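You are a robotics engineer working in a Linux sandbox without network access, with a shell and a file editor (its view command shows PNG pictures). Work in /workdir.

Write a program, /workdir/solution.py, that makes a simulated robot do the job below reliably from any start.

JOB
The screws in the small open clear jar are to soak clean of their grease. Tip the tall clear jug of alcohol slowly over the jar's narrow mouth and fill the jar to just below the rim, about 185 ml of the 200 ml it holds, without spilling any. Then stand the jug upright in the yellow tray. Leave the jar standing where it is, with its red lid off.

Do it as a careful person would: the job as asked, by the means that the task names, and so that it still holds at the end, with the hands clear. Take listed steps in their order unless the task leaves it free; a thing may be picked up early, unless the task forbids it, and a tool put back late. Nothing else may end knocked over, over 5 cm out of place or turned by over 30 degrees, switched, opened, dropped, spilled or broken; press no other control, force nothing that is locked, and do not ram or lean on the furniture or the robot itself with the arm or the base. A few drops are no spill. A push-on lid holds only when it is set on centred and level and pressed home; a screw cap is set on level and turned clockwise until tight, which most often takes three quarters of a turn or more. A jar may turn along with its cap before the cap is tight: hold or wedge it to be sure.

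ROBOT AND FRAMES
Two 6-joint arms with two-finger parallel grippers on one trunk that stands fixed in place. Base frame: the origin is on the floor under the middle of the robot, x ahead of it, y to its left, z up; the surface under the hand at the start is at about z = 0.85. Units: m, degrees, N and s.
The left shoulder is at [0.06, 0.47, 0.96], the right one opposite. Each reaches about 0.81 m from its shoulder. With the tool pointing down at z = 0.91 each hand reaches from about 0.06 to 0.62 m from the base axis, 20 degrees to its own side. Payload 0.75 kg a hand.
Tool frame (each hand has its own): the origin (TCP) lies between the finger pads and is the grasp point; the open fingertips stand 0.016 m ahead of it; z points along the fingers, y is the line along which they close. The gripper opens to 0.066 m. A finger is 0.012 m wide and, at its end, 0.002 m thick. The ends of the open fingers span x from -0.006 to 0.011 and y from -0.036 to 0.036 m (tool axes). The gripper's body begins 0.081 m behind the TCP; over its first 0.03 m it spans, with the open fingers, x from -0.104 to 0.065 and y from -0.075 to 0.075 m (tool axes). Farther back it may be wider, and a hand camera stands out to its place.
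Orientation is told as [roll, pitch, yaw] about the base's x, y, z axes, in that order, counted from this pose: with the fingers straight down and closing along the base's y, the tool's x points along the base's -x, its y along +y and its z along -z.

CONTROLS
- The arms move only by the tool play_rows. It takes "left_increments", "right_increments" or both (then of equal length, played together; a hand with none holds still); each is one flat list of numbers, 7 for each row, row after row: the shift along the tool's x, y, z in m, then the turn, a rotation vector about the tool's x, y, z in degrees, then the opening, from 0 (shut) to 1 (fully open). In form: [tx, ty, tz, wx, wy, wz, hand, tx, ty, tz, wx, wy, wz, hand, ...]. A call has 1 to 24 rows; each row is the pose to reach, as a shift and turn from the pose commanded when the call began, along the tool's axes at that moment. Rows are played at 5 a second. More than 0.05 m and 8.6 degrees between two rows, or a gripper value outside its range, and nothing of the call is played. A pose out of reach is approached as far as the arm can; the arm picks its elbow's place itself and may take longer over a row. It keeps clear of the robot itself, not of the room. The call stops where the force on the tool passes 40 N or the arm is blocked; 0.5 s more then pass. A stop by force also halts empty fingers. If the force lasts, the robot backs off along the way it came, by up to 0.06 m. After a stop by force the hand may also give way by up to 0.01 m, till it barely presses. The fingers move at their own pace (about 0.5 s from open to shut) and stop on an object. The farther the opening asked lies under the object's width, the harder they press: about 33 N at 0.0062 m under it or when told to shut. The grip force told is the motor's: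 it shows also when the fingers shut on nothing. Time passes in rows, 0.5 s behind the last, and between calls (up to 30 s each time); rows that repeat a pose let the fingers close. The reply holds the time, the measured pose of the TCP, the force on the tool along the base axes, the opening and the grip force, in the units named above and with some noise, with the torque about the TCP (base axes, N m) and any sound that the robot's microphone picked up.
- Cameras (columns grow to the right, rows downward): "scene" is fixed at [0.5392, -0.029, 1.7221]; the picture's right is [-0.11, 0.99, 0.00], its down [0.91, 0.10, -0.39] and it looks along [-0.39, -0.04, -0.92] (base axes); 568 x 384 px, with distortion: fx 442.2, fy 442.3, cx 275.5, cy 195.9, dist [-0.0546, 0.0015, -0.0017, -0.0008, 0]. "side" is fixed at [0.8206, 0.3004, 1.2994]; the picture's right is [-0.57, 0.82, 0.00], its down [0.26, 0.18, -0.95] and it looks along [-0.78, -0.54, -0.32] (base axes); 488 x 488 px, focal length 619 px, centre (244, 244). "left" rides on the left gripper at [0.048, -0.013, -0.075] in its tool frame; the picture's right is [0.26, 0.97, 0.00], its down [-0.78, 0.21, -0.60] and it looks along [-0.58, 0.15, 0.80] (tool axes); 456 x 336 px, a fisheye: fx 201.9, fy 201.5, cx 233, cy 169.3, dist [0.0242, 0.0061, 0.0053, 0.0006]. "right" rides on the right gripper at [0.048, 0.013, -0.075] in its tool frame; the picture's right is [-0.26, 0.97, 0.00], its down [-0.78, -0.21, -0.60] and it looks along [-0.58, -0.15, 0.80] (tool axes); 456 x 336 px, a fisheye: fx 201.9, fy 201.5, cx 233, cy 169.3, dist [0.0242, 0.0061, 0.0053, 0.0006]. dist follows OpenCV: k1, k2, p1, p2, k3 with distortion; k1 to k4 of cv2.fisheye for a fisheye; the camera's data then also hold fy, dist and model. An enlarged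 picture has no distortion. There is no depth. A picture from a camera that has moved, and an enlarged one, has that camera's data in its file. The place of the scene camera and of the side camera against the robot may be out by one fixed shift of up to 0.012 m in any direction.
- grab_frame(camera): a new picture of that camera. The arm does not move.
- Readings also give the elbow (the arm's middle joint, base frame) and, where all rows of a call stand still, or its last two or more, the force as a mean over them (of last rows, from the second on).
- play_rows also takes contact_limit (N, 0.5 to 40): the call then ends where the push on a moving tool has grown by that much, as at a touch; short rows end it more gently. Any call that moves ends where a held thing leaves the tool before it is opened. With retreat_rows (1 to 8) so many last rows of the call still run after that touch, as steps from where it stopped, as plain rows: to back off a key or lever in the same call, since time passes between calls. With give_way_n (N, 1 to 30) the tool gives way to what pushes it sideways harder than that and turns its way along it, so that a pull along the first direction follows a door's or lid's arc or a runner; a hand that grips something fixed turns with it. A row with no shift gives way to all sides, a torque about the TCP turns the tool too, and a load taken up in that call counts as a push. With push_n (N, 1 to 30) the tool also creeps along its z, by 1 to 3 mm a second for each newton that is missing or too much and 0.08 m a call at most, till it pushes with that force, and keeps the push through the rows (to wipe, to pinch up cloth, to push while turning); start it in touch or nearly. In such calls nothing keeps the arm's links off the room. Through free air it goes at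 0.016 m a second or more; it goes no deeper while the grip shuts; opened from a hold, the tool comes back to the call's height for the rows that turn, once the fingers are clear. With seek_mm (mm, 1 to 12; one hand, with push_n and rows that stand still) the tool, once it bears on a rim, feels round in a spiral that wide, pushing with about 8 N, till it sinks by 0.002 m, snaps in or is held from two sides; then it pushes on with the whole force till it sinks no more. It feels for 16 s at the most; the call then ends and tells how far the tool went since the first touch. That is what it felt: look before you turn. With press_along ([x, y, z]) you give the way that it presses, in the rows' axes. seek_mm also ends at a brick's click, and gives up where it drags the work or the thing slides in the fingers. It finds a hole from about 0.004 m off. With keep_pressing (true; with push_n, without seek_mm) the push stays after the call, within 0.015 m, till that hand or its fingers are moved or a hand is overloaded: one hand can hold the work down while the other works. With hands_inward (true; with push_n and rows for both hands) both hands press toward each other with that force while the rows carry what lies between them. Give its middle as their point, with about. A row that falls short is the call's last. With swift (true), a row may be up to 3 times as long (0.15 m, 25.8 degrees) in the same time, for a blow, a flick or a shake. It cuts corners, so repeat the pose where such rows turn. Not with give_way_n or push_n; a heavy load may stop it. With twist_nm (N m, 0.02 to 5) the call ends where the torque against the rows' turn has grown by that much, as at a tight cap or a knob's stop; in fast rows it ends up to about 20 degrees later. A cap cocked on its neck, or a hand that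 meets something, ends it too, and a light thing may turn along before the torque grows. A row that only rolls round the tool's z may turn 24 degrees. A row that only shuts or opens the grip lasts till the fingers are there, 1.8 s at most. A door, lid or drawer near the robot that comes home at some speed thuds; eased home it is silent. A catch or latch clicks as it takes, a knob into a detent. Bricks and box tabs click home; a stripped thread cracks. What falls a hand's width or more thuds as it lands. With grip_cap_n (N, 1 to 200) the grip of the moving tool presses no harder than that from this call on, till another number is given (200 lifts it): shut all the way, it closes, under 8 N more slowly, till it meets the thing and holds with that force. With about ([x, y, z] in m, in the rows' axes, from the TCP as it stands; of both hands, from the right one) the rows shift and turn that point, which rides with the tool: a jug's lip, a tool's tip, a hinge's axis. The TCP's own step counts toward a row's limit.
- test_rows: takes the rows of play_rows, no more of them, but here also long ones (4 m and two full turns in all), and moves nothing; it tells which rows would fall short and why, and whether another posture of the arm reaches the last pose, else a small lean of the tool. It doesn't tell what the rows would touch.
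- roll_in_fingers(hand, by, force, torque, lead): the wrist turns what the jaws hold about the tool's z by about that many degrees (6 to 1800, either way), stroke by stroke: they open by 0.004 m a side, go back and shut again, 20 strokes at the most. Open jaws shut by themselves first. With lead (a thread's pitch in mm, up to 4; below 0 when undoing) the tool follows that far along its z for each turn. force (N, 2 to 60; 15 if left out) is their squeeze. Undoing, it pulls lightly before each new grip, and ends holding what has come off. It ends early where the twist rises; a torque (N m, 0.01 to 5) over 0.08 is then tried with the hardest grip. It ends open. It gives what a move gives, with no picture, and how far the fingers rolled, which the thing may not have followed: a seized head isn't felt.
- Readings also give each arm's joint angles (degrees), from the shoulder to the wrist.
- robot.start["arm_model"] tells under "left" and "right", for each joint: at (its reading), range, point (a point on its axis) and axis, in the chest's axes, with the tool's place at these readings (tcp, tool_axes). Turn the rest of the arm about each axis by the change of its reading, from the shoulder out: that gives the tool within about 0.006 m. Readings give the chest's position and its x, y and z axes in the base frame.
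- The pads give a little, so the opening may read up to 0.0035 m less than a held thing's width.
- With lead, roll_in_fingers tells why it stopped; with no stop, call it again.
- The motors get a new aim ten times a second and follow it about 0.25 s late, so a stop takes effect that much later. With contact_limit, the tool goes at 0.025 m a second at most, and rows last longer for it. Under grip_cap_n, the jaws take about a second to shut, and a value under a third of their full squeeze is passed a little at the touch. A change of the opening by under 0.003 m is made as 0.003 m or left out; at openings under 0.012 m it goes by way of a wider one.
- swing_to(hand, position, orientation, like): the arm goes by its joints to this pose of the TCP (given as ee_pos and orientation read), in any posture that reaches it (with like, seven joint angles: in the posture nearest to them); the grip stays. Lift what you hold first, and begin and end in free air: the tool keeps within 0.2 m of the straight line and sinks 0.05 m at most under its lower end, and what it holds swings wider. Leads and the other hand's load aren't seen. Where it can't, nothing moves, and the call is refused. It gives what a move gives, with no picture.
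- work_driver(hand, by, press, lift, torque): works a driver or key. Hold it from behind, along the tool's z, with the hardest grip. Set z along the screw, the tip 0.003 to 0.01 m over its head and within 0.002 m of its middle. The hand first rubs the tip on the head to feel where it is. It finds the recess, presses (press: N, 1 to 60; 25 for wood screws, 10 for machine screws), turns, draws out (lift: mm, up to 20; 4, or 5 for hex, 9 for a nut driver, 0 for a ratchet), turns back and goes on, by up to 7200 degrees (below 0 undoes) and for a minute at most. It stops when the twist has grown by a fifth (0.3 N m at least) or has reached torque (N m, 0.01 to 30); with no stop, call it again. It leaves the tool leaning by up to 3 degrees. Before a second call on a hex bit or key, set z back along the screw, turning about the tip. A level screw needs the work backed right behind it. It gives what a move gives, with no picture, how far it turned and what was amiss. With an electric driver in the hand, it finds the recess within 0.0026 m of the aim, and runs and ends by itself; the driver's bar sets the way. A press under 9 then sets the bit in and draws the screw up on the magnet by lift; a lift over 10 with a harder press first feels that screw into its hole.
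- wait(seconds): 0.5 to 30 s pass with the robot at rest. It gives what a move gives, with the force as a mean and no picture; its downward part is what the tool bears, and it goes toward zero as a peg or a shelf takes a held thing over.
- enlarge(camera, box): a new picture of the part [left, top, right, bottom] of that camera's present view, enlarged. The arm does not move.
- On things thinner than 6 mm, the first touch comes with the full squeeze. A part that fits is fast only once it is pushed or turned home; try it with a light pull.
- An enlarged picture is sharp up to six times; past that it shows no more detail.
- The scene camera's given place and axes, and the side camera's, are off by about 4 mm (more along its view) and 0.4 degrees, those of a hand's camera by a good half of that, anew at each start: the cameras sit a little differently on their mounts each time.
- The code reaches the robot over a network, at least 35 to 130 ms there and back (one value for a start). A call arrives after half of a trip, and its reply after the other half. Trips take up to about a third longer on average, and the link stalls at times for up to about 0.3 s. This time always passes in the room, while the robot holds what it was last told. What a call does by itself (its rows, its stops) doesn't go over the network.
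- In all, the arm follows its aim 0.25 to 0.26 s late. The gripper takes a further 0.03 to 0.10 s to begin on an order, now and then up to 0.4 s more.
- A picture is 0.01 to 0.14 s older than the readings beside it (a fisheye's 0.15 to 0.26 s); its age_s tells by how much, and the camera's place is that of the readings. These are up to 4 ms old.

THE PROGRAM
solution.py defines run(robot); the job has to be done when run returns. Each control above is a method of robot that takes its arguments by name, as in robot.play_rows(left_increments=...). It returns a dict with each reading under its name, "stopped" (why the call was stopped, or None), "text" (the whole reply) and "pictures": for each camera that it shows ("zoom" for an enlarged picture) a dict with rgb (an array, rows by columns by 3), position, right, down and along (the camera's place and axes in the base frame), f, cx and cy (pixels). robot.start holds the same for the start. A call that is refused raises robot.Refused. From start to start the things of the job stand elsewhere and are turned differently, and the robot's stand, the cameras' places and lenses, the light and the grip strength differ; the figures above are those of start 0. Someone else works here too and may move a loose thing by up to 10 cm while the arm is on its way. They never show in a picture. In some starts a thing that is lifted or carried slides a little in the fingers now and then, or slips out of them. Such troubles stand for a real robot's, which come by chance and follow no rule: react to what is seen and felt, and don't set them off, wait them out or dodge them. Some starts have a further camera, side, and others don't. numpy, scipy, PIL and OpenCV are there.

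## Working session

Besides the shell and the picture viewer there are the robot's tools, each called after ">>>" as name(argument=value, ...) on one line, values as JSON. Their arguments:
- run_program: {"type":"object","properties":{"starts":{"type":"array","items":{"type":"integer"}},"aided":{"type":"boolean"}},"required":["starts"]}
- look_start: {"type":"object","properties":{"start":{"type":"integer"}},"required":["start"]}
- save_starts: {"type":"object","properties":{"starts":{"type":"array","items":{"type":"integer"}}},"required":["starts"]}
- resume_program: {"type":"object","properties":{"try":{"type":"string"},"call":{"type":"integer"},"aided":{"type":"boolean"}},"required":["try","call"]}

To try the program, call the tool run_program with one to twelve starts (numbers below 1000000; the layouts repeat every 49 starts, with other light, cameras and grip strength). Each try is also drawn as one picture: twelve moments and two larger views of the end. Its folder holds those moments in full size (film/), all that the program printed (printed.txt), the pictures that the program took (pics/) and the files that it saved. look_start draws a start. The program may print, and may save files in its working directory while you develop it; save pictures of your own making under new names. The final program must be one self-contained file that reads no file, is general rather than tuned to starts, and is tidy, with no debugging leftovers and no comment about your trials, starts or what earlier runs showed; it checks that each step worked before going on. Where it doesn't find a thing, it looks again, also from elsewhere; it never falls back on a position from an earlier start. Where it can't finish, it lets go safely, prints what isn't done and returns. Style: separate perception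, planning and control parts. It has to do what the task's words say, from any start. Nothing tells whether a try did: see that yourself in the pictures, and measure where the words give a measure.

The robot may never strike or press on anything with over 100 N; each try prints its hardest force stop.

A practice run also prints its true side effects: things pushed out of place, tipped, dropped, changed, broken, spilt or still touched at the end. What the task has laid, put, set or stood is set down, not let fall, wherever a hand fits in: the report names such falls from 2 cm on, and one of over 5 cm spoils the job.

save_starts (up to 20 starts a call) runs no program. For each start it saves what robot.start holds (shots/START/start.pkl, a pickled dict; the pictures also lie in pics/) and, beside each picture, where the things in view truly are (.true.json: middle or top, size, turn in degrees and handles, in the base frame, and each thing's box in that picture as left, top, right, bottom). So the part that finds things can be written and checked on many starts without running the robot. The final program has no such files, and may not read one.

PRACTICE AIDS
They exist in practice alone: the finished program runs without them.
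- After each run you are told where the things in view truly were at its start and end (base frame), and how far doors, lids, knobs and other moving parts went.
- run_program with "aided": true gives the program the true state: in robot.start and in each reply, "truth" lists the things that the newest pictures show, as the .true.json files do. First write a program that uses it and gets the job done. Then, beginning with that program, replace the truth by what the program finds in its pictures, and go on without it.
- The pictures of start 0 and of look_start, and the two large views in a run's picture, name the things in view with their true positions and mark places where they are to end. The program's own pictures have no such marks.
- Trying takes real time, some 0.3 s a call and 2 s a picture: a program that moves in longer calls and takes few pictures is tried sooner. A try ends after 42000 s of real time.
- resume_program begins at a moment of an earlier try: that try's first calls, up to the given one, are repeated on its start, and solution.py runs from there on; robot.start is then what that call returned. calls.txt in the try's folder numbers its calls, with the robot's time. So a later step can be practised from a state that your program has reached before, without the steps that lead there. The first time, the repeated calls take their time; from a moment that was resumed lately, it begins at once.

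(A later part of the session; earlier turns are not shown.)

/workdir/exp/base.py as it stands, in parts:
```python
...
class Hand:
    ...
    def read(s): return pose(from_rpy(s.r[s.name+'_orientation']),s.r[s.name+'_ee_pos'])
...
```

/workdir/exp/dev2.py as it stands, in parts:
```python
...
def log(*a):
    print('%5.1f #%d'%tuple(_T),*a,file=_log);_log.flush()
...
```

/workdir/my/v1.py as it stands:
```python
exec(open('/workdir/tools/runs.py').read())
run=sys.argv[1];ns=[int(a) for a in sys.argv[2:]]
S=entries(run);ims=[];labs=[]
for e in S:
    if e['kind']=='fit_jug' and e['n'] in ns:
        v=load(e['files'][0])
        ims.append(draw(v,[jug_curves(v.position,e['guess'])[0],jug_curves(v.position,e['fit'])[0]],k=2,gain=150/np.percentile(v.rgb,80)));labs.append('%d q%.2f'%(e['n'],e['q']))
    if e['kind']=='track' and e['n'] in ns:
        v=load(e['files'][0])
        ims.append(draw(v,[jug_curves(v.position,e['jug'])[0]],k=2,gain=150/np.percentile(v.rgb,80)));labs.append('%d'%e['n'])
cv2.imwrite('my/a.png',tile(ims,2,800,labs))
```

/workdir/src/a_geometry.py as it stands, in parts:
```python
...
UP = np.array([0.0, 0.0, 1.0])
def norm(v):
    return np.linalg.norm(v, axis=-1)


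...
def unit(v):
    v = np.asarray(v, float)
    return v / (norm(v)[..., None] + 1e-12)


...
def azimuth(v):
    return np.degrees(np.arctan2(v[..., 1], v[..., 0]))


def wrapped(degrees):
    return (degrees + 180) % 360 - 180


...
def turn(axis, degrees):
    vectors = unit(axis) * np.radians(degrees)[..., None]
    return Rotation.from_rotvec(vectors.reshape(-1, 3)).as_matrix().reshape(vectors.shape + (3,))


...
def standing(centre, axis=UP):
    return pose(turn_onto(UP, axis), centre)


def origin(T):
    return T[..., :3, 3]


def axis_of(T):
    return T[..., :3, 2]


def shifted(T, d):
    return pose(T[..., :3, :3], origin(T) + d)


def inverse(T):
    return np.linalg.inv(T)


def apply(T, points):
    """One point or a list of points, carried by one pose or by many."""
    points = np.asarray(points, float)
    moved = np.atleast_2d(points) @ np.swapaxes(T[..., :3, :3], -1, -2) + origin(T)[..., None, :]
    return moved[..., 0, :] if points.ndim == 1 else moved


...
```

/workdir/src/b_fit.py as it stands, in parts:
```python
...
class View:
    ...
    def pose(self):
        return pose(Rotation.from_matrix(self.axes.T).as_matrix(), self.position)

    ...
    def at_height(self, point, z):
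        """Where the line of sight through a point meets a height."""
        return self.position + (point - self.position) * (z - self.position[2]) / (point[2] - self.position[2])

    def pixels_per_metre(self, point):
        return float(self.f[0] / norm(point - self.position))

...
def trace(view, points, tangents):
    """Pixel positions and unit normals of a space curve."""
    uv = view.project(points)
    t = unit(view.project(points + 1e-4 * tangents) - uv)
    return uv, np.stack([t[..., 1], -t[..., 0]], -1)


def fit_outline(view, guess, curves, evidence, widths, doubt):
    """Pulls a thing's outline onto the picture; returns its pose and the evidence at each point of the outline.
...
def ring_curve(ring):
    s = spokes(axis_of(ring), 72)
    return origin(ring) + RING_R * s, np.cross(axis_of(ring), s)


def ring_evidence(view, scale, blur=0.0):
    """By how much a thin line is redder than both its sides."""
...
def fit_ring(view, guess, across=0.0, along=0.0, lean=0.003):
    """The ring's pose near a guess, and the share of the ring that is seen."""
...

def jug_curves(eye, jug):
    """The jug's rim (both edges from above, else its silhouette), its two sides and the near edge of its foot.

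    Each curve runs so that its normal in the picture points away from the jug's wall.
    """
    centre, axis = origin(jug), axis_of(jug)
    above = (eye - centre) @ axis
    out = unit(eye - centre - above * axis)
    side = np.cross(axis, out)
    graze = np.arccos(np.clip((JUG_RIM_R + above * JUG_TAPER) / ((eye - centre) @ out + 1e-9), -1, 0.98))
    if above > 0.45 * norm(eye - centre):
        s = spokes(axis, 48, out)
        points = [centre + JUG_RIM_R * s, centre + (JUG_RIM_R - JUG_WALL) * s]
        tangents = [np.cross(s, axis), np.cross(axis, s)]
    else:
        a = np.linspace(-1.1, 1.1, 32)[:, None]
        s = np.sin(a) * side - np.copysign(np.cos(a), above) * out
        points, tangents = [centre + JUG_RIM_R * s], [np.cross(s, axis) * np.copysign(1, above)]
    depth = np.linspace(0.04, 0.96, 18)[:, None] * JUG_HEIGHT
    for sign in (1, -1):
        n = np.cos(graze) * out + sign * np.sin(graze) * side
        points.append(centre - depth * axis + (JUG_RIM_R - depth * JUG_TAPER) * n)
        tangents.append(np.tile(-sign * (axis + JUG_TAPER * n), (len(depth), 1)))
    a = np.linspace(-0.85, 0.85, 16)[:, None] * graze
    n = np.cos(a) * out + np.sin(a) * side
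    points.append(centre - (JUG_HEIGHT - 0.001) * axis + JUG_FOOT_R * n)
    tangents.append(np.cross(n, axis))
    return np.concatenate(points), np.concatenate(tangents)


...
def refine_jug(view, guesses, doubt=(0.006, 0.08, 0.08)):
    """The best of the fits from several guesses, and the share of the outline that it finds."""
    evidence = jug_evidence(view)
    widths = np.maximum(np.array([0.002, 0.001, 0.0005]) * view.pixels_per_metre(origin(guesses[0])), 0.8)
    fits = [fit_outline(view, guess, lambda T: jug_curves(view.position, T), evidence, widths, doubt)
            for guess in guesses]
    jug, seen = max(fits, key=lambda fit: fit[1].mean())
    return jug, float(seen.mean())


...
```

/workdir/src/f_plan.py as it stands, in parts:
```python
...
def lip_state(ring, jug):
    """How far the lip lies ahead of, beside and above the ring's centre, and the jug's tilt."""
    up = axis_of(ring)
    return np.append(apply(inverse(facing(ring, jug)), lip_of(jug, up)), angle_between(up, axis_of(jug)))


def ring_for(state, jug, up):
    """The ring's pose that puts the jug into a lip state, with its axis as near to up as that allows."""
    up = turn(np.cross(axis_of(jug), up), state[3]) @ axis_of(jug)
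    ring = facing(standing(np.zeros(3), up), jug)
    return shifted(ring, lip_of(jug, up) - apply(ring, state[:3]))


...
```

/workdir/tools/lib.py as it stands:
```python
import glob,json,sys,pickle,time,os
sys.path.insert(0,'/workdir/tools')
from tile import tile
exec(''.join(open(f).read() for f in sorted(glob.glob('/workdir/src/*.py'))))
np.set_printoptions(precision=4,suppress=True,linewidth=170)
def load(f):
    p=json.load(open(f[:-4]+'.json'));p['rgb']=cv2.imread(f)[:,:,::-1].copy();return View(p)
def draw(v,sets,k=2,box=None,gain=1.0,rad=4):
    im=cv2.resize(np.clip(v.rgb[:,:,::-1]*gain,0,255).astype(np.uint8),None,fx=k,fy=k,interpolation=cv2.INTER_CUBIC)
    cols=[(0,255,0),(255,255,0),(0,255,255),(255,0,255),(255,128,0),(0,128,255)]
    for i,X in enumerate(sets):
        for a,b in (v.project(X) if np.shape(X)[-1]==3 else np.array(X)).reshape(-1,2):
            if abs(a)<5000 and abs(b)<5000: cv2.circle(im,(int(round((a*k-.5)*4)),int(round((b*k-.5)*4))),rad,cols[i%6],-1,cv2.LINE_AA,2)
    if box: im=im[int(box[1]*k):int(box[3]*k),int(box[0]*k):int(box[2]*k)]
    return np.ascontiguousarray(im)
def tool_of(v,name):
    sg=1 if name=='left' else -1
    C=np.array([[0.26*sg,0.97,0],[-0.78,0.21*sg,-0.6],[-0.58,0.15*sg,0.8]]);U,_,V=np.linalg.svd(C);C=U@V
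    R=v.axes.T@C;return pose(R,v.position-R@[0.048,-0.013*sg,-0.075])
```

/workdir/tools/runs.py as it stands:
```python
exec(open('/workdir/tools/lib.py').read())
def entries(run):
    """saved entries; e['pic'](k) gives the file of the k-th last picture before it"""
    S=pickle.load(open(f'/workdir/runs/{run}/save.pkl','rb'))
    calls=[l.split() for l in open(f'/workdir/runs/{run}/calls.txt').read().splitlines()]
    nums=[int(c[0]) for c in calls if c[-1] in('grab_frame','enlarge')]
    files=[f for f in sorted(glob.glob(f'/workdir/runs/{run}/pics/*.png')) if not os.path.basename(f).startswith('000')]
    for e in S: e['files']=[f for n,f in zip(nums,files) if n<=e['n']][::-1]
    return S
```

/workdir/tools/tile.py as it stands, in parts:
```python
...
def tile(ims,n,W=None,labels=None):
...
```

View /workdir/my/a.png

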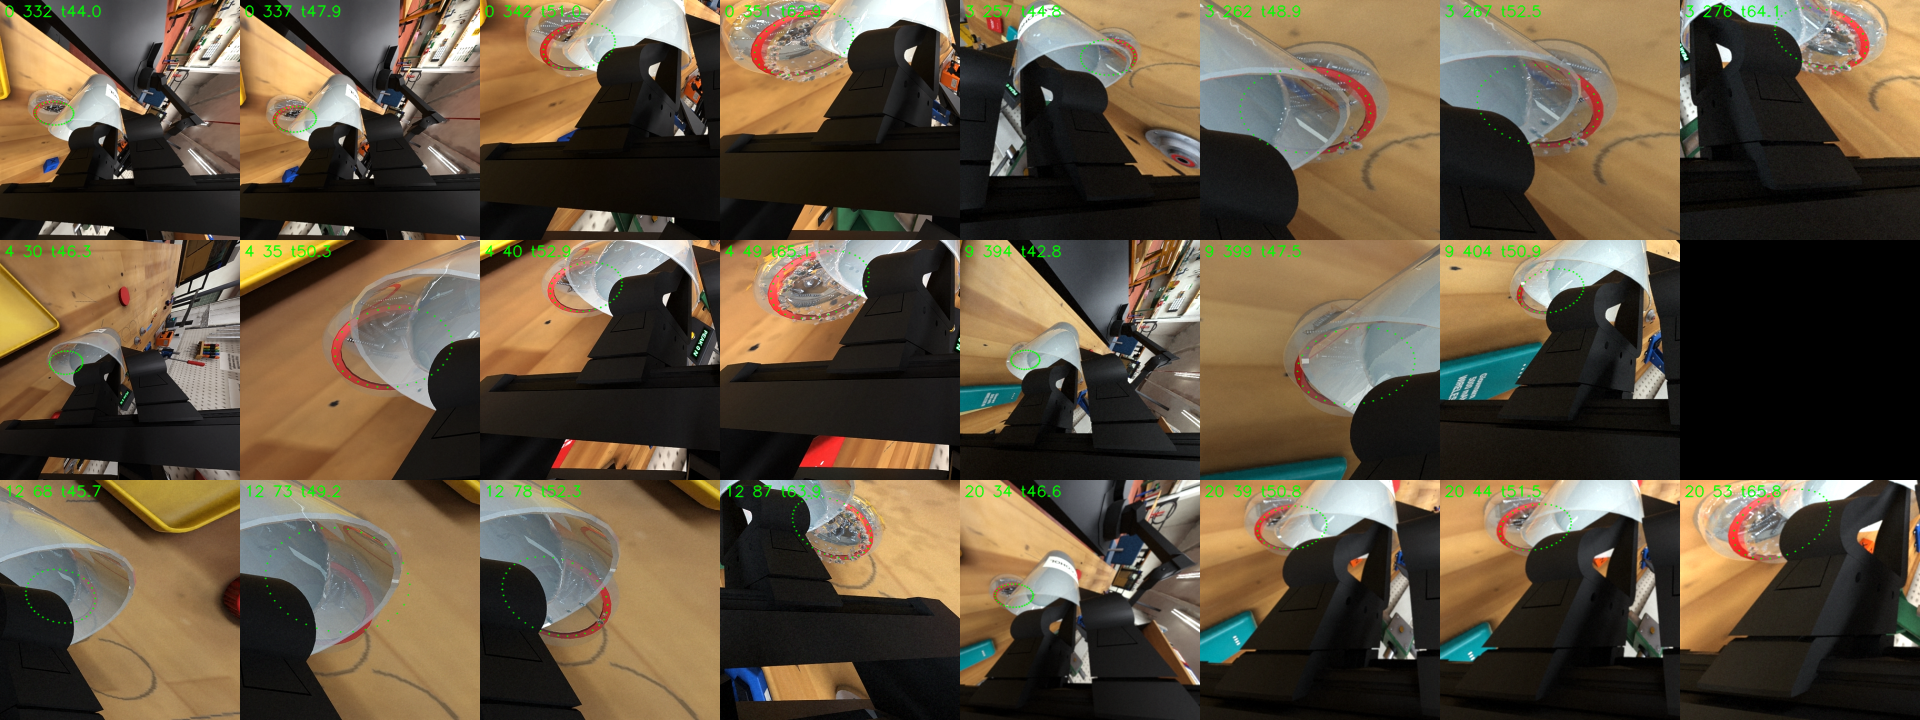

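```bash
cd /workdir; python - <<'E'
import re
s=open('src/b_fit.py').read()
s=s.replace('''def jug_curves(eye, jug):
    """The jug's rim (both edges from above, else its silhouette), its two sides and the near edge of its foot.

    Each curve runs so that its normal in the picture points away from the jug's wall.
    """
    centre, axis = origin(jug), axis_of(jug)
''','''def jug_curves(view, jug):
    """The jug's rim (both edges, or its silhouette from the side), its two sides and the near edge of its foot.

    Each curve runs so that its normal in the picture points away from the jug's wall.
    """
    eye, centre, axis = view.position, origin(jug), axis_of(jug)
''').replace("if above > 0.45 * norm(eye - centre):","if view.fisheye or above > 0.45 * norm(eye - centre):").replace('jug_curves(view.position,','jug_curves(view,')
open('src/b_fit.py','w').write(s)
E
sed -i 's/jug_curves(v.position,/jug_curves(v,/g' my/v1.py
cat > my/t10.py <<'E'
exec(open('/workdir/tools/runs.py').read())
import re
ims=[];labs=[]
for run in sys.argv[1:]:
    S=entries(run);log=open(f'runs/{run}/log.txt').read()
    yaws=[(int(n),float(y)) for n,y in re.findall(r'#(\d+) take_places yaw (\S+)',log)]
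    for i,e in enumerate(S):
        if e['kind']=='scenezoom' and e['truth']:
            m=S[i-1];assert m['kind']=='measure'
            yaw=[y for n,y in yaws if n<e['n']][-1]
            v=load(e['files'][0]);t=e['truth'];jar=np.array(e['jar']['centre'])*[1,1,0]+0.917*UP
            R=turn(UP,yaw)@turn([0,1,0],t['tilt']);g=pose(R,np.array(t['centre'])+0.06*R[:,2])
            # scene offset from first zoom
            v0=load(sorted(glob.glob(f'runs/{run}/pics/*zoom.png'))[0]);r0,sh=fit_ring(v0,standing(jar),0.012,0.0,0.005)
            off=v0.at_height(origin(r0),0.917)-jar
            f,q=refine_jug(v,[shifted(pose(turn(UP,a)@R,np.array(t['centre'])+0.06*turn(UP,a)@R[:,2]),off) for a in (-4,0,4)],(0.003,0.04,0.04))
            az=azimuth(axis_of(f));R2=turn(UP,az)@turn([0,1,0],t['tilt'])
            tr=lip_state(standing(jar),pose(R2,np.array(t['centre'])+0.06*R2[:,2]))
            sc=lip_state(standing(jar+off),f)
            # own with height from the watcher
            own=load(m['files'][1]);wide=load(m['files'][2])
            w=m['watched'];jug=m['jug'];up=axis_of(m['myring'])
            zoom=load(m['files'][0]);sight=unit(apply(inverse(m['ring']),zoom.position))
            out=[]
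            for vv in (own,wide):
                ss=np.arange(-25,25.1,0.5)/1000
                base=np.append(w[:3]-sight*w[1]/sight[1],m['state'][3])
                rings=np.array([ring_for(base+np.append(sight/sight[1]*s,0),jug,up) for s in ss])
                scale=vv.pixels_per_metre(origin(rings[50]))
                pts,tan=ring_curve(standing(np.zeros(3)))
                ev=ring_evidence(vv,scale,0.001*scale)
                sco=np.array([ev(*trace(vv,*ring_curve(r))).mean() for r in rings])
                r=rings[sco.argmax()]
                r2,share=fit_outline(vv,r,ring_curve,ring_evidence(vv,scale),np.maximum(np.array([0.003,0.002,0.0015])*scale,1),(0.002,0.003,0.003))
                s2=lip_state(r2,jug);o=unit(apply(inverse(r2),vv.position));s2[:3]+=o*(base[2]+sight[2]/sight[1]*s2[1]-s2[2])/o[2]
                out.append('%5.1f/%.2f %5.1f (da %4.1f) sh %.2f'%(ss[sco.argmax()]*1e3,sco.max(),s2[1]*1e3,(s2[0]-base[0]-sight[0]/sight[1]*s2[1])*1e3,(share>0.4).mean()))
            print(run[4:],e['n'],'az %+.1f q%.2f'%(wrapped(az-yaw),q),'true',np.round(tr[:3]*1e3,1),'scene %5.1f'%(sc[1]*1e3),'obs',np.round(w[:3]*1e3,1),'own %5.1f'%(m['own'][1]*1e3),'|',' | '.join(out))
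            if len(ims)<12 and m['state'][3]>m['brim']-3.5: ims.append(draw(v,[jug_curves(v,f)[0]],k=1));labs.append(run[4:])
cv2.imwrite('my/a.png',tile(ims,4,480,labs))
E
python my/t10.py 009_start4 009_start12 009_start20 009_start3 009_start0 009_start9
```

```text
start4 31 az -1.7 q0.35 true [10.6 -2.6 65.5] scene  -3.5 obs [ 8.8 -0.1 64.3] own  -0.0 |  -0.5/0.10  -0.1 (da  0.9) sh 0.15 |   0.0/0.18   0.0 (da  1.6) sh 0.35
start4 36 az +0.1 q0.37 true [ 7.2 -1.3 51.4] scene  -0.8 obs [ 6.4 -1.1 50.8] own   0.3 |   0.0/0.26   0.8 (da  0.5) sh 0.38 |   0.5/0.42   0.2 (da  1.1) sh 0.50
start4 41 az +0.7 q0.38 true [ 5.6 -1.9 40.6] scene  -1.4 obs [ 4.9 -2.4 40.7] own  -0.6 |  -0.5/0.35  -0.0 (da  0.4) sh 0.40 |  -0.5/0.47  -0.5 (da  0.9) sh 0.53
start12 69 az -0.6 q0.50 true [10.8 14.2 72.5] scene  14.5 obs [10.1 15.8 72.1] own  15.6 |  18.5/0.10  17.3 (da  1.4) sh 0.22 |  18.0/0.10  17.3 (da  1.1) sh 0.17
start12 74 az -0.6 q0.51 true [ 5.6 10.1 57.7] scene  10.5 obs [ 5.8 12.  57.5] own  -8.9 |  14.0/0.28  13.9 (da  0.6) sh 0.35 |  14.0/0.23  13.8 (da  0.6) sh 0.35
start12 79 az -1.7 q0.53 true [ 1.6  8.4 44.8] scene   8.8 obs [ 1.8 12.1 44.9] own  12.5 |  13.5/0.41  13.2 (da  0.7) sh 0.46 |  12.5/0.41  12.4 (da  1.0) sh 0.47
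start20 35 az -2.5 q0.57 true [ 3.3  2.4 70.7] scene   2.0 obs [ 8.4 -3.2 70.7] own   0.8 |   0.5/0.08   0.6 (da -2.8) sh 0.40 |   1.0/0.28   0.5 (da -2.2) sh 0.40
start20 40 az -2.9 q0.64 true [ 4.8  1.3 46.7] scene   0.9 obs [ 3.8  4.8 46.1] own   0.7 |   0.5/0.41   0.1 (da -0.2) sh 0.44 |   0.5/0.43  -0.2 (da -0.5) sh 0.44
start20 45 az -3.1 q0.65 true [ 7.   0.6 46.7] scene   0.5 obs [ 6.1  4.2 45.5] own   1.4 |   0.5/0.41   0.1 (da -0.1) sh 0.40 |   1.0/0.43   0.1 (da -0.0) sh 0.44
start3 78 az +4.9 q0.44 true [-7.9  1.7 67.5] scene   2.1 obs [-2.  10.7 70.3] own  -2.0 |  -9.0/0.06  -3.1 (da  7.0) sh 0.57 |  -0.5/0.09  -2.9 (da  7.0) sh 0.60
start3 83 az +2.5 q0.43 true [ 4.5  3.1 49.2] scene   3.1 obs [ 4.7  4.5 48.7] own   1.3 |  -9.5/0.07  -8.3 (da  1.9) sh 0.10 |   3.5/0.10   0.3 (da  6.7) sh 0.49
start3 134 az +1.8 q0.51 true [ 6.8 -2.4 70.7] scene  -3.1 obs [ 4.2  3.4 71.7] own  -4.3 |  -4.0/0.15  -4.9 (da -2.1) sh 0.42 |  -5.0/0.36  -4.8 (da -1.5) sh 0.42
start3 139 az +1.9 q0.52 true [ 8.3 -1.1 54.7] scene  -1.4 obs [ 5.3  5.3 55.7] own  -2.7 |  -3.5/0.23  -3.9 (da -1.4) sh 0.33 |  -3.5/0.41  -3.7 (da -1.3) sh 0.44
start3 144 az +2.5 q0.57 true [ 7.7 -0.6 42.8] scene  -0.7 obs [ 6.7 -3.2 40.4] own  -2.1 |  -2.5/0.16  -3.6 (da  0.9) sh 0.38 |  -4.5/0.41  -3.7 (da  1.4) sh 0.46
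start3 194 az +1.5 q0.48 true [ 5.7 -1.8 69.7] scene  -2.5 obs [ 3.1  2.7 70.2] own  -6.2 |  -6.5/0.15  -5.8 (da -1.6) sh 0.24 |  -6.5/0.20  -6.1 (da -1.1) sh 0.25
start3 199 az +1.8 q0.50 true [ 8.2 -0.2 55.7] scene  -0.8 obs [ 4.9  3.9 56.5] own  -6.1 |  -5.5/0.26  -5.5 (da -0.5) sh 0.28 |  -4.5/0.25  -5.1 (da -0.7) sh 0.29
start3 204 az +2.6 q0.56 true [ 7.6 -0.5 43.8] scene  -0.4 obs [ 5.4  1.9 44. ] own  -4.0 |  -4.5/0.35  -4.9 (da -0.3) sh 0.36 |  -4.0/0.37  -4.6 (da -0.1) sh 0.46
start3 258 az +1.3 q0.50 true [ 5.8 -3.  69.7] scene  -3.3 obs [ 2.9  3.  70.8] own  -5.4 |  -5.0/0.12  -5.1 (da -2.3) sh 0.31 |  -6.0/0.23  -5.1 (da -1.9) sh 0.31
start3 263 az +1.1 q0.51 true [ 7.5 -3.1 57.7] scene  -3.0 obs [ 4.7  1.9 58.8] own  -5.3 |  -5.5/0.20  -5.5 (da -1.4) sh 0.33 |  -5.0/0.33  -5.2 (da -1.3) sh 0.39
start3 268 az +1.3 q0.56 true [ 7.2  1.1 42.8] scene   0.2 obs [ 4.8  3.7 43.3] own  -3.0 |  -4.0/0.23  -4.1 (da -1.5) sh 0.38 |  -3.0/0.36  -3.9 (da -1.1) sh 0.46
start0 35 az -3.0 q0.24 true [ 6.2 -2.  84.5] scene  -1.4 obs [ 5.7  0.6 84.5] own  -1.3 |  -1.0/0.38  -1.0 (da -0.5) sh 0.40 |  -1.0/0.41  -1.4 (da  0.0) sh 0.42
start0 40 az -1.8 q0.24 true [ 8.2  1.5 55.2] scene   1.1 obs [ 7.8  4.  55.4] own   2.9 |   2.5/0.28   1.7 (da -1.1) sh 0.31 |   2.0/0.40   1.3 (da -1.0) sh 0.43
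start0 45 az -5.1 q0.27 true [ 5.1 -3.  43.4] scene  -5.4 obs [ 5.5  4.5 43.5] own   2.9 |   2.5/0.18   2.2 (da -1.8) sh 0.32 |   2.5/0.40   1.9 (da -1.5) sh 0.49
start0 97 az -3.7 q0.25 true [-1.8 -1.9 72.7] scene  -2.2 obs [-2.4  0.8 72.1] own  -0.0 |  -0.5/0.35  -0.6 (da -0.5) sh 0.40 |   0.5/0.40  -0.4 (da -0.0) sh 0.40
start0 102 az -1.9 q0.27 true [ 7.3 -2.1 58.2] scene  -2.2 obs [ 6.4  0.8 58.2] own   1.6 |   0.5/0.33  -0.2 (da -0.8) sh 0.28 |   0.5/0.36  -0.4 (da -0.7) sh 0.38
start0 107 az -2.2 q0.37 true [ 7.9  1.8 44.4] scene   2.0 obs [ 7.4  3.  44.3] own   4.0 |   1.5/0.07   3.9 (da  3.3) sh 0.32 |   2.5/0.19   3.5 (da  3.4) sh 0.44
start0 155 az -2.8 q0.22 true [ 9.  -1.9 75.5] scene  -1.6 obs [ 7.3  2.1 76.6] own  -0.1 |   0.0/0.37   0.1 (da  0.2) sh 0.39 |   1.0/0.39   0.3 (da  0.9) sh 0.40
start0 160 az -2.1 q0.24 true [ 4.5 -0.8 55.2] scene  -0.6 obs [ 4.3  3.9 55.9] own   1.2 |   1.5/0.31   0.9 (da -1.1) sh 0.32 |   1.5/0.43   0.7 (da -0.8) sh 0.46
start0 165 az -2.8 q0.24 true [ 7.1 -1.  45.4] scene  -0.9 obs [ 6.6  5.6 46. ] own   2.8 |   3.0/0.24   2.5 (da -1.3) sh 0.29 |   3.0/0.45   2.3 (da -0.8) sh 0.47
start0 213 az -1.6 q0.23 true [ 6.8 -1.1 75.5] scene  -0.8 obs [ 5.5  0.  76. ] own  -0.4 |  -0.5/0.34  -0.6 (da  0.1) sh 0.36 |   0.0/0.37  -0.5 (da  0.7) sh 0.38
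start0 218 az -2.2 q0.24 true [ 7.4  0.3 56.2] scene   0.6 obs [ 6.6  4.2 56.4] own   4.0 |   3.5/0.35   3.0 (da -0.9) sh 0.29 |   3.5/0.41   2.7 (da -0.7) sh 0.43
start0 223 az -2.1 q0.27 true [ 6.5  1.9 45.4] scene   1.3 obs [ 5.9  4.5 45.6] own   3.7 |   3.5/0.29   3.1 (da -1.1) sh 0.29 |   3.0/0.43   2.6 (da -1.2) sh 0.47
start0 275 az -3.3 q0.26 true [ 3.  -1.5 77.2] scene  -2.1 obs [ 2.5  1.7 77.8] own   0.3 |   0.0/0.34   0.2 (da -0.2) sh 0.36 |   1.0/0.37   0.3 (da  0.4) sh 0.38
start0 280 az -1.5 q0.29 true [ 8.1  0.4 54.2] scene  -0.2 obs [ 7.2  2.6 55.1] own   2.5 |   2.5/0.36   2.2 (da -0.3) sh 0.31 |   3.0/0.37   2.5 (da -0.2) sh 0.38
start0 285 az -1.5 q0.36 true [ 6.5  1.2 44.1] scene   1.0 obs [ 6.1  3.6 44.9] own   3.4 |   3.0/0.26   2.6 (da -1.2) sh 0.33 |   3.0/0.41   2.3 (da -0.9) sh 0.46
start0 333 az -2.1 q0.24 true [ 7.1  1.8 73.7] scene   2.1 obs [ 6.   5.2 75. ] own   0.9 |   2.0/0.42   2.4 (da  0.3) sh 0.51 |   2.5/0.50   2.1 (da  0.5) sh 0.51
start0 338 az -0.8 q0.23 true [ 8.4  2.6 54.9] scene   2.8 obs [ 7.4  5.8 55.2] own   2.2 |   3.0/0.40   3.3 (da  0.4) sh 0.46 |   3.5/0.45   3.1 (da  0.6) sh 0.46
start0 343 az -0.4 q0.26 true [ 5.5 -2.4 39.1] scene  -2.4 obs [ 5.6  1.8 40. ] own  -2.4 |  -1.5/0.43  -1.5 (da -0.1) sh 0.44 |  -1.5/0.44  -1.8 (da  0.1) sh 0.46
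start9 35 az +1.9 q0.55 true [ 4.3 -1.8 66.5] scene  -2.6 obs [ 5.   0.5 67. ] own -12.1 |  -7.0/0.05  -7.2 (da -0.3) sh 0.01 |  -7.5/0.05  -7.4 (da -0.1) sh 0.08
start9 40 az +3.0 q0.54 true [ 2.1 -4.6 47.9] scene  -5.0 obs [ 2.2 -1.1 49. ] own  -6.9 |  -8.5/0.23  -8.9 (da -1.0) sh 0.28 |  -9.0/0.28  -9.1 (da -0.7) sh 0.32
start9 45 az +1.4 q0.52 true [ 4.6 -4.3 45.4] scene  -4.8 obs [ 4.6  0.1 44.7] own  -5.6 |  -6.5/0.13  -7.9 (da -1.6) sh 0.32 |  -8.0/0.26  -8.0 (da -1.3) sh 0.36
start9 95 az +1.0 q0.51 true [ 7.6 -3.2 83.7] scene  -4.1 obs [ 8.  -0.3 84.3] own -14.7 |  -8.5/0.02  -8.9 (da -0.4) sh 0.00 |  -9.5/0.01  -9.5 (da -0.2) sh 0.00
start9 100 az +2.0 q0.53 true [ 3.5 -2.6 52.5] scene  -3.5 obs [ 3.8 -0.  54. ] own  -2.9 |  -5.5/0.13  -6.8 (da -1.2) sh 0.24 |  -7.0/0.17  -7.3 (da -1.1) sh 0.21
start9 105 az +1.3 q0.55 true [-0.7 -5.  37.4] scene  -6.1 obs [-1.8 -2.2 38. ] own -10.8 | -10.5/0.31 -10.2 (da  0.2) sh 0.31 | -10.0/0.30 -10.6 (da  0.5) sh 0.32
start9 156 az +1.1 q0.36 true [ 7.4 -3.8 79.7] scene  -4.7 obs [ 6.4 -0.3 80.6] own -14.1 |  -8.0/0.03  -8.1 (da -0.7) sh 0.00 |  -8.0/0.04  -8.2 (da -0.5) sh 0.00
start9 161 az +1.2 q0.52 true [ 5.2 -2.6 51.5] scene  -3.3 obs [ 4.9 -1.8 50.3] own  -3.1 |  -4.5/0.17  -5.5 (da -1.4) sh 0.32 |  -5.5/0.17  -6.1 (da -1.5) sh 0.21
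start9 166 az +3.2 q0.51 true [ 3.8 -4.4 41.4] scene  -5.0 obs [ 3.3 -5.7 40.4] own  -6.2 |  -8.0/0.26  -8.7 (da -0.8) sh 0.29 |  -8.0/0.27  -8.8 (da -0.5) sh 0.28
start9 214 az +0.2 q0.29 true [ 9.1 -2.1 79.7] scene  -2.3 obs [ 7.9  1.5 80.7] own -10.5 |  -6.5/0.03  -6.5 (da -0.5) sh 0.00 |  -6.0/0.03  -6.2 (da -0.3) sh 0.00
start9 219 az +1.8 q0.48 true [ 4.2 -5.4 49.2] scene  -5.7 obs [ 4.3 -6.8 49.2] own  -5.4 |  -5.5/0.11  -8.0 (da -1.9) sh 0.22 |  -7.5/0.13  -8.6 (da -1.9) sh 0.19
start9 224 az +2.7 q0.52 true [ 5.4 -3.7 45.4] scene  -4.2 obs [ 5.7 -5.8 44.2] own  -4.2 |  -5.5/0.13  -7.3 (da -1.7) sh 0.31 |  -7.0/0.19  -7.7 (da -1.7) sh 0.26
start9 273 az +1.1 q0.50 true [10.  -1.9 77.5] scene  -2.4 obs [ 8.2  2.  78. ] own -10.1 |  -6.0/0.12  -6.2 (da -0.9) sh 0.12 |  -6.0/0.13  -6.1 (da -0.4) sh 0.14
start9 278 az +2.2 q0.52 true [ 6.6 -3.1 50.2] scene  -3.6 obs [ 3.9  0.5 51. ] own  -4.9 |  -5.5/0.25  -5.8 (da -0.5) sh 0.33 |  -6.0/0.21  -6.2 (da -0.4) sh 0.22
start9 283 az +3.0 q0.53 true [ 6.6 -5.  43.4] scene  -5.2 obs [ 4.4 -1.1 43.9] own  -8.4 |  -7.5/0.22  -8.2 (da -1.2) sh 0.32 |  -8.0/0.26  -8.4 (da -0.9) sh 0.26
start9 333 az +0.2 q0.36 true [ 9.1 -2.2 78.7] scene  -3.2 obs [ 6.   0.4 78.4] own  -4.2 |  -6.0/0.04  -6.2 (da -0.5) sh 0.00 |  -6.0/0.04  -6.0 (da -0.1) sh 0.00
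start9 338 az +0.7 q0.52 true [ 6.8 -3.4 52.2] scene  -3.8 obs [ 4.2 -3.3 51.4] own  -7.0 |  -6.0/0.24  -6.6 (da -1.0) sh 0.33 |  -6.5/0.23  -6.9 (da -0.7) sh 0.24
start9 343 az +2.1 q0.53 true [ 8.2 -4.7 42.4] scene  -5.0 obs [ 5.9 -3.8 41.9] own  -6.6 |  -6.5/0.24  -7.2 (da -1.0) sh 0.22 |  -7.0/0.25  -7.4 (da -0.6) sh 0.25
start9 395 az +1.5 q0.50 true [ 8.7 -2.8 73.2] scene  -3.4 obs [ 5.5 -0.2 74.6] own -12.7 |  -8.0/0.04  -8.1 (da -0.4) sh 0.00 |  -7.5/0.05  -7.7 (da -0.2) sh 0.00
start9 400 az +1.7 q0.51 true [ 7.7 -1.6 50.9] scene  -2.1 obs [ 4.9  1.1 53.3] own  -6.4 |  -4.5/0.17  -6.0 (da -1.5) sh 0.32 |  -5.5/0.18  -6.3 (da -1.2) sh 0.22
start9 405 az +3.3 q0.52 true [ 7.4 -4.  40.1] scene  -5.0 obs [ 4.  -1.7 41.8] own  -8.0 |  -7.5/0.17  -8.8 (da -1.2) sh 0.29 |  -8.0/0.26  -8.6 (da -0.7) sh 0.28
```

View /workdir/my/a.png

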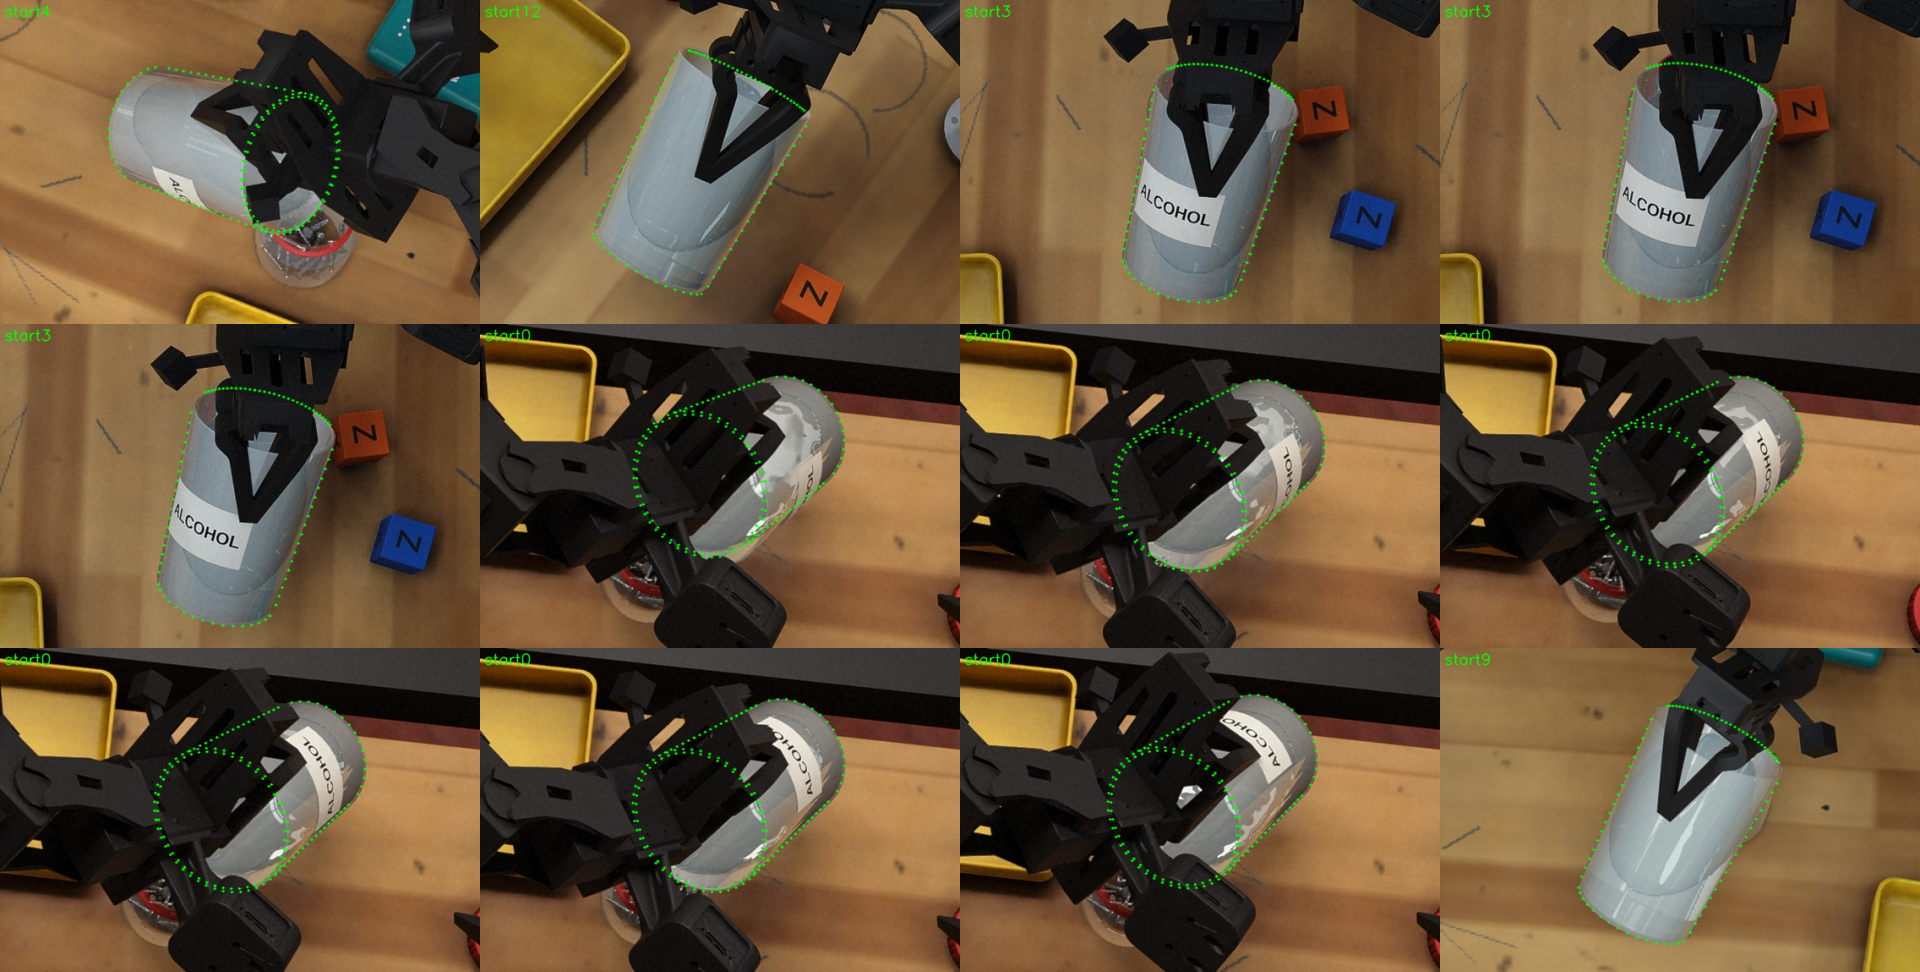

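```bash
cd /workdir; cat > my/t11.py <<'E'
exec(open('/workdir/tools/runs.py').read())
run=sys.argv[1];t0,t1=float(sys.argv[2]),float(sys.argv[3])
S=[e for e in entries(run) if e['kind']=='play' and t0<e['t']<t1]
D=np.degrees
np.set_printoptions(precision=2,suppress=True,linewidth=220,formatter={'float':lambda x:'%6.2f'%x})
for e in S:
    c=np.vstack([e['c0'],e['c']])
    print('%5.1f'%e['t'],e['name'][0],'%2d'%len(e['c']),'dq',D(e['q']-e['q0']),'dc_last',D(c[-1]-c[max(-4,-len(c))]),'lag',D(c[-1]-e['q']))
E
python my/t11.py 009_start4 10 70; python my/t11.py 009_start12 85 126
```

```text
 10.4 r 15 dq [ 39.04  39.71 -12.67  -3.25 -24.29  -1.00] dc_last [  3.21   3.15  -1.03  -0.19  -2.01  -0.09] lag [  0.03   0.19  -0.21   0.32  -0.41  -0.26]
 12.5 r  6 dq [  0.76   9.18  -7.78   3.43  -2.92   1.49] dc_last [  0.31   4.71  -4.29   1.49  -1.18   0.37] lag [ -0.03   0.30  -0.51   0.58  -0.20  -0.06]
 15.2 r 10 dq [  0.16   3.08   6.85  -0.75  -9.14  -0.84] dc_last [  0.07   0.80   1.26  -0.07  -1.90   0.00] lag [  0.17   0.32   0.59   0.27  -0.54  -0.17]
 16.7 r  3 dq [  0.09   0.08   0.13   0.07  -0.14   0.11] dc_last [  0.00   0.00   0.00   0.00   0.00   0.00] lag [  0.17   0.19   0.57   0.27  -0.49  -0.17]
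 18.1 r  3 dq [  0.01   0.02   0.02  -0.10  -0.03   0.14] dc_last [  0.00   0.00   0.00   0.00   0.00   0.00] lag [  0.16   0.18   0.55   0.37  -0.46  -0.31]
 19.9 r  5 dq [ -0.11  -0.47  -2.66   0.34   4.15  -0.21] dc_last [ -0.51  -0.72  -1.92   0.00   2.63  -0.00] lag [ -0.20  -2.35  -0.41   0.17   0.01  -0.07]
 21.9 r  7 dq [ -0.23  -1.06  -4.37   0.13   5.58   0.06] dc_last [ -0.07  -0.34  -1.80   0.00   2.18  -0.09] lag [ -0.13  -2.42  -0.42   0.17  -0.01  -0.31]
 27.7 r 24 dq [ 10.59  12.80 -31.76  15.48  -6.55  63.62] dc_last [  0.61  -0.92   2.19  -0.60  -2.89   2.33] lag [ -0.00  -3.04   0.64   0.70  -0.71   0.03]
 31.4 l 15 dq [-54.86  30.92   0.32  46.69 -32.04 -66.52] dc_last [ -3.95   2.15   0.00   3.35  -2.33  -4.80] lag [  0.13   0.46  -0.13  -0.09  -0.55  -0.10]
 34.9 l 15 dq [-32.42  17.30  -0.23  28.07 -19.38 -40.21] dc_last [ -2.70   1.49   0.00   2.31  -1.59  -3.29] lag [ -0.03  -0.14  -0.68  -0.63  -0.70   0.39]
 37.3 r  7 dq [ -6.53  -7.37  28.78  23.26 -30.97 -24.72] dc_last [ -2.55  -1.43   8.86  11.72  -9.79 -12.30] lag [ -0.20  -2.84   0.49   1.29  -0.63  -0.52]
 40.0 r  8 dq [ -0.72  -0.60   4.63   8.15  -4.67  -8.12] dc_last [ -0.19  -0.06   1.40   2.76  -1.29  -2.75] lag [ -0.18  -2.71   0.59   1.51  -0.51  -0.72]
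 42.1 r  6 dq [ -0.54  -0.27   3.29   7.01  -2.57  -7.18] dc_last [ -0.27  -0.07   1.73   3.86  -1.24  -3.96] lag [ -0.24  -2.71   0.85   1.99  -0.61  -1.22]
 47.8 r 24 dq [ -1.65  -1.56   7.58  22.53  -3.71 -21.86] dc_last [ -0.18  -0.00   0.73   2.97  -0.09  -2.87] lag [ -0.26  -2.58   0.79   2.20   0.09  -1.53]
 50.1 r  7 dq [ -0.64  -0.20   1.89   7.72   1.45  -7.55] dc_last [ -0.18  -0.00   0.72   3.00   0.09  -2.91] lag [ -0.13  -2.46   0.46   1.22   0.11  -0.54]
 52.4 r  7 dq [ -0.58  -0.13   1.59   7.06   0.35  -6.88] dc_last [ -0.20   0.06   0.69   2.85   0.39  -2.76] lag [ -0.03  -0.15   0.53   1.14   0.19  -0.37]
 54.6 r  7 dq [ -0.27   0.15   2.01   6.80   0.95  -6.26] dc_last [ -0.18   0.08   0.64   2.65   0.60  -2.56] lag [ -0.13  -0.04   0.62   1.44   0.75  -0.85]
 56.3 r  4 dq [ -0.41   0.06   0.95   3.15   1.55  -3.46] dc_last [ -0.08   0.23   0.58   2.43   0.65  -2.34] lag [ -0.09  -0.00   0.63   1.35   0.67  -0.63]
 58.4 r  6 dq [ -0.37  -0.14   0.96   2.93   1.20  -2.62] dc_last [ -0.07  -0.00   0.38   1.20   0.43  -1.18] lag [  0.03  -1.96   0.74   1.18   0.24  -0.65]
 60.5 r  6 dq [ -0.15  -0.14   1.60   3.31   0.43  -3.61] dc_last [ -0.07  -0.00   0.36   1.14   0.47  -1.11] lag [ -0.12  -1.95   0.46   0.85   0.68  -0.16]
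 62.6 r  6 dq [ -0.48  -0.14   0.54   1.82   1.78  -1.76] dc_last [ -0.07  -0.00   0.35   1.09   0.49  -1.07] lag [ -0.11  -1.93   0.50   0.56   0.32   0.26]
 64.6 r  4 dq [  1.84  -0.03  -6.74 -22.59  -6.20  22.85] dc_last [  1.49   2.06  -6.07 -19.52  -4.60  19.36] lag [  0.17  -0.04  -0.55   0.09   0.02   0.39]
 68.4 r 14 dq [  9.32   7.63 -42.01 -68.89  39.66  68.59] dc_last [  0.89   2.38  -7.14  -3.18   7.81   3.10] lag [ -0.14  -0.08  -0.45   0.91   0.28  -0.11]
 88.8 r 19 dq [ 50.99  46.83 -29.41 -39.61 -28.29  49.86] dc_last [  2.39   2.16  -1.38  -1.83  -1.34   2.35] lag [ -0.17   0.04  -0.22   0.21  -0.42  -0.04]
 93.2 r 19 dq [ 32.74  29.65 -18.70 -24.89 -18.94  32.41] dc_last [  1.78   1.65  -1.08  -1.37  -0.99   1.74] lag [  0.06  -0.26  -0.83   0.26  -0.34   0.28]
 95.7 l  7 dq [  8.39 -15.45  38.31 -24.26 -27.98  28.78] dc_last [  3.60  -4.21  12.02 -11.66  -7.96  13.18] lag [  0.06  -2.29   0.34  -0.31  -0.59  -0.00]
 98.2 l  7 dq [  0.78   0.78   2.73  -6.48  -3.12   6.30] dc_last [  0.25   0.52   0.96  -2.67  -1.11   2.57] lag [ -0.00   0.16   0.18  -0.49  -0.53   0.08]
100.5 l  6 dq [  0.57   0.78   2.42  -6.24  -1.62   6.31] dc_last [  0.32   0.29   1.26  -3.14  -0.67   3.14] lag [  0.12  -0.05   0.33  -0.44  -0.40  -0.05]
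106.2 l 23 dq [  3.23   0.33   4.55 -15.13   1.43  14.46] dc_last [  0.22   0.08   0.60  -2.02   0.18   1.87] lag [ -0.03   0.01   0.46  -0.88  -0.27   0.28]
108.6 l  7 dq [  0.13   0.25   1.34  -4.90  -0.28   4.16] dc_last [  0.24   0.07   0.61  -2.01   0.30   1.86] lag [  0.19   0.01   0.45  -0.84   0.08   0.57]
111.0 l  7 dq [  0.58   0.32   1.37  -4.68   1.02   4.64] dc_last [  0.25   0.14   0.58  -1.93   0.43   1.79] lag [  0.29   0.05   0.41  -0.70   0.30   0.54]
113.3 l  7 dq [  0.74   0.44   1.19  -4.46   1.67   4.55] dc_last [  0.23   0.19   0.54  -1.84   0.56   1.70] lag [  0.10   0.03   0.59  -0.72  -0.11   0.41]
114.9 l  3 dq [ -0.10   0.20   1.13  -2.51  -0.09   2.21] dc_last [  0.04   0.16   0.67  -2.02   0.25   1.69] lag [  0.16   0.05   0.34  -0.50   0.12   0.30]
117.1 l  6 dq [  0.33   0.15   0.29  -1.56   1.20   1.57] dc_last [  0.11   0.07   0.30  -0.84   0.38   0.80] lag [  0.02   0.11   0.49  -0.56  -0.19   0.51]
119.3 l  6 dq [ -0.03   0.12   1.36  -2.62  -0.03   2.97] dc_last [  0.11   0.07   0.29  -0.82   0.41   0.78] lag [  0.14   0.12   0.18  -0.23   0.14  -0.05]
121.6 l  6 dq [  0.41   0.23   0.22  -0.87   1.26   0.83] dc_last [  0.11   0.08   0.29  -0.80   0.42   0.76] lag [  0.03   0.12   0.39  -0.77   0.02   0.39]
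123.4 l  4 dq [ -0.27   0.17   0.65  -2.02  -0.06   1.64] dc_last [  0.50   0.06   0.28  -0.77   1.12   0.73] lag [  0.20   0.08   0.32  -0.26   0.16   0.24]
125.7 l  4 dq [ -2.73  -0.77  -5.73  15.50  -5.60 -15.34] dc_last [ -2.40  -1.45  -4.92  13.35  -4.50 -13.02] lag [ -0.26  -1.98  -0.43   0.33  -0.47  -0.26]
```

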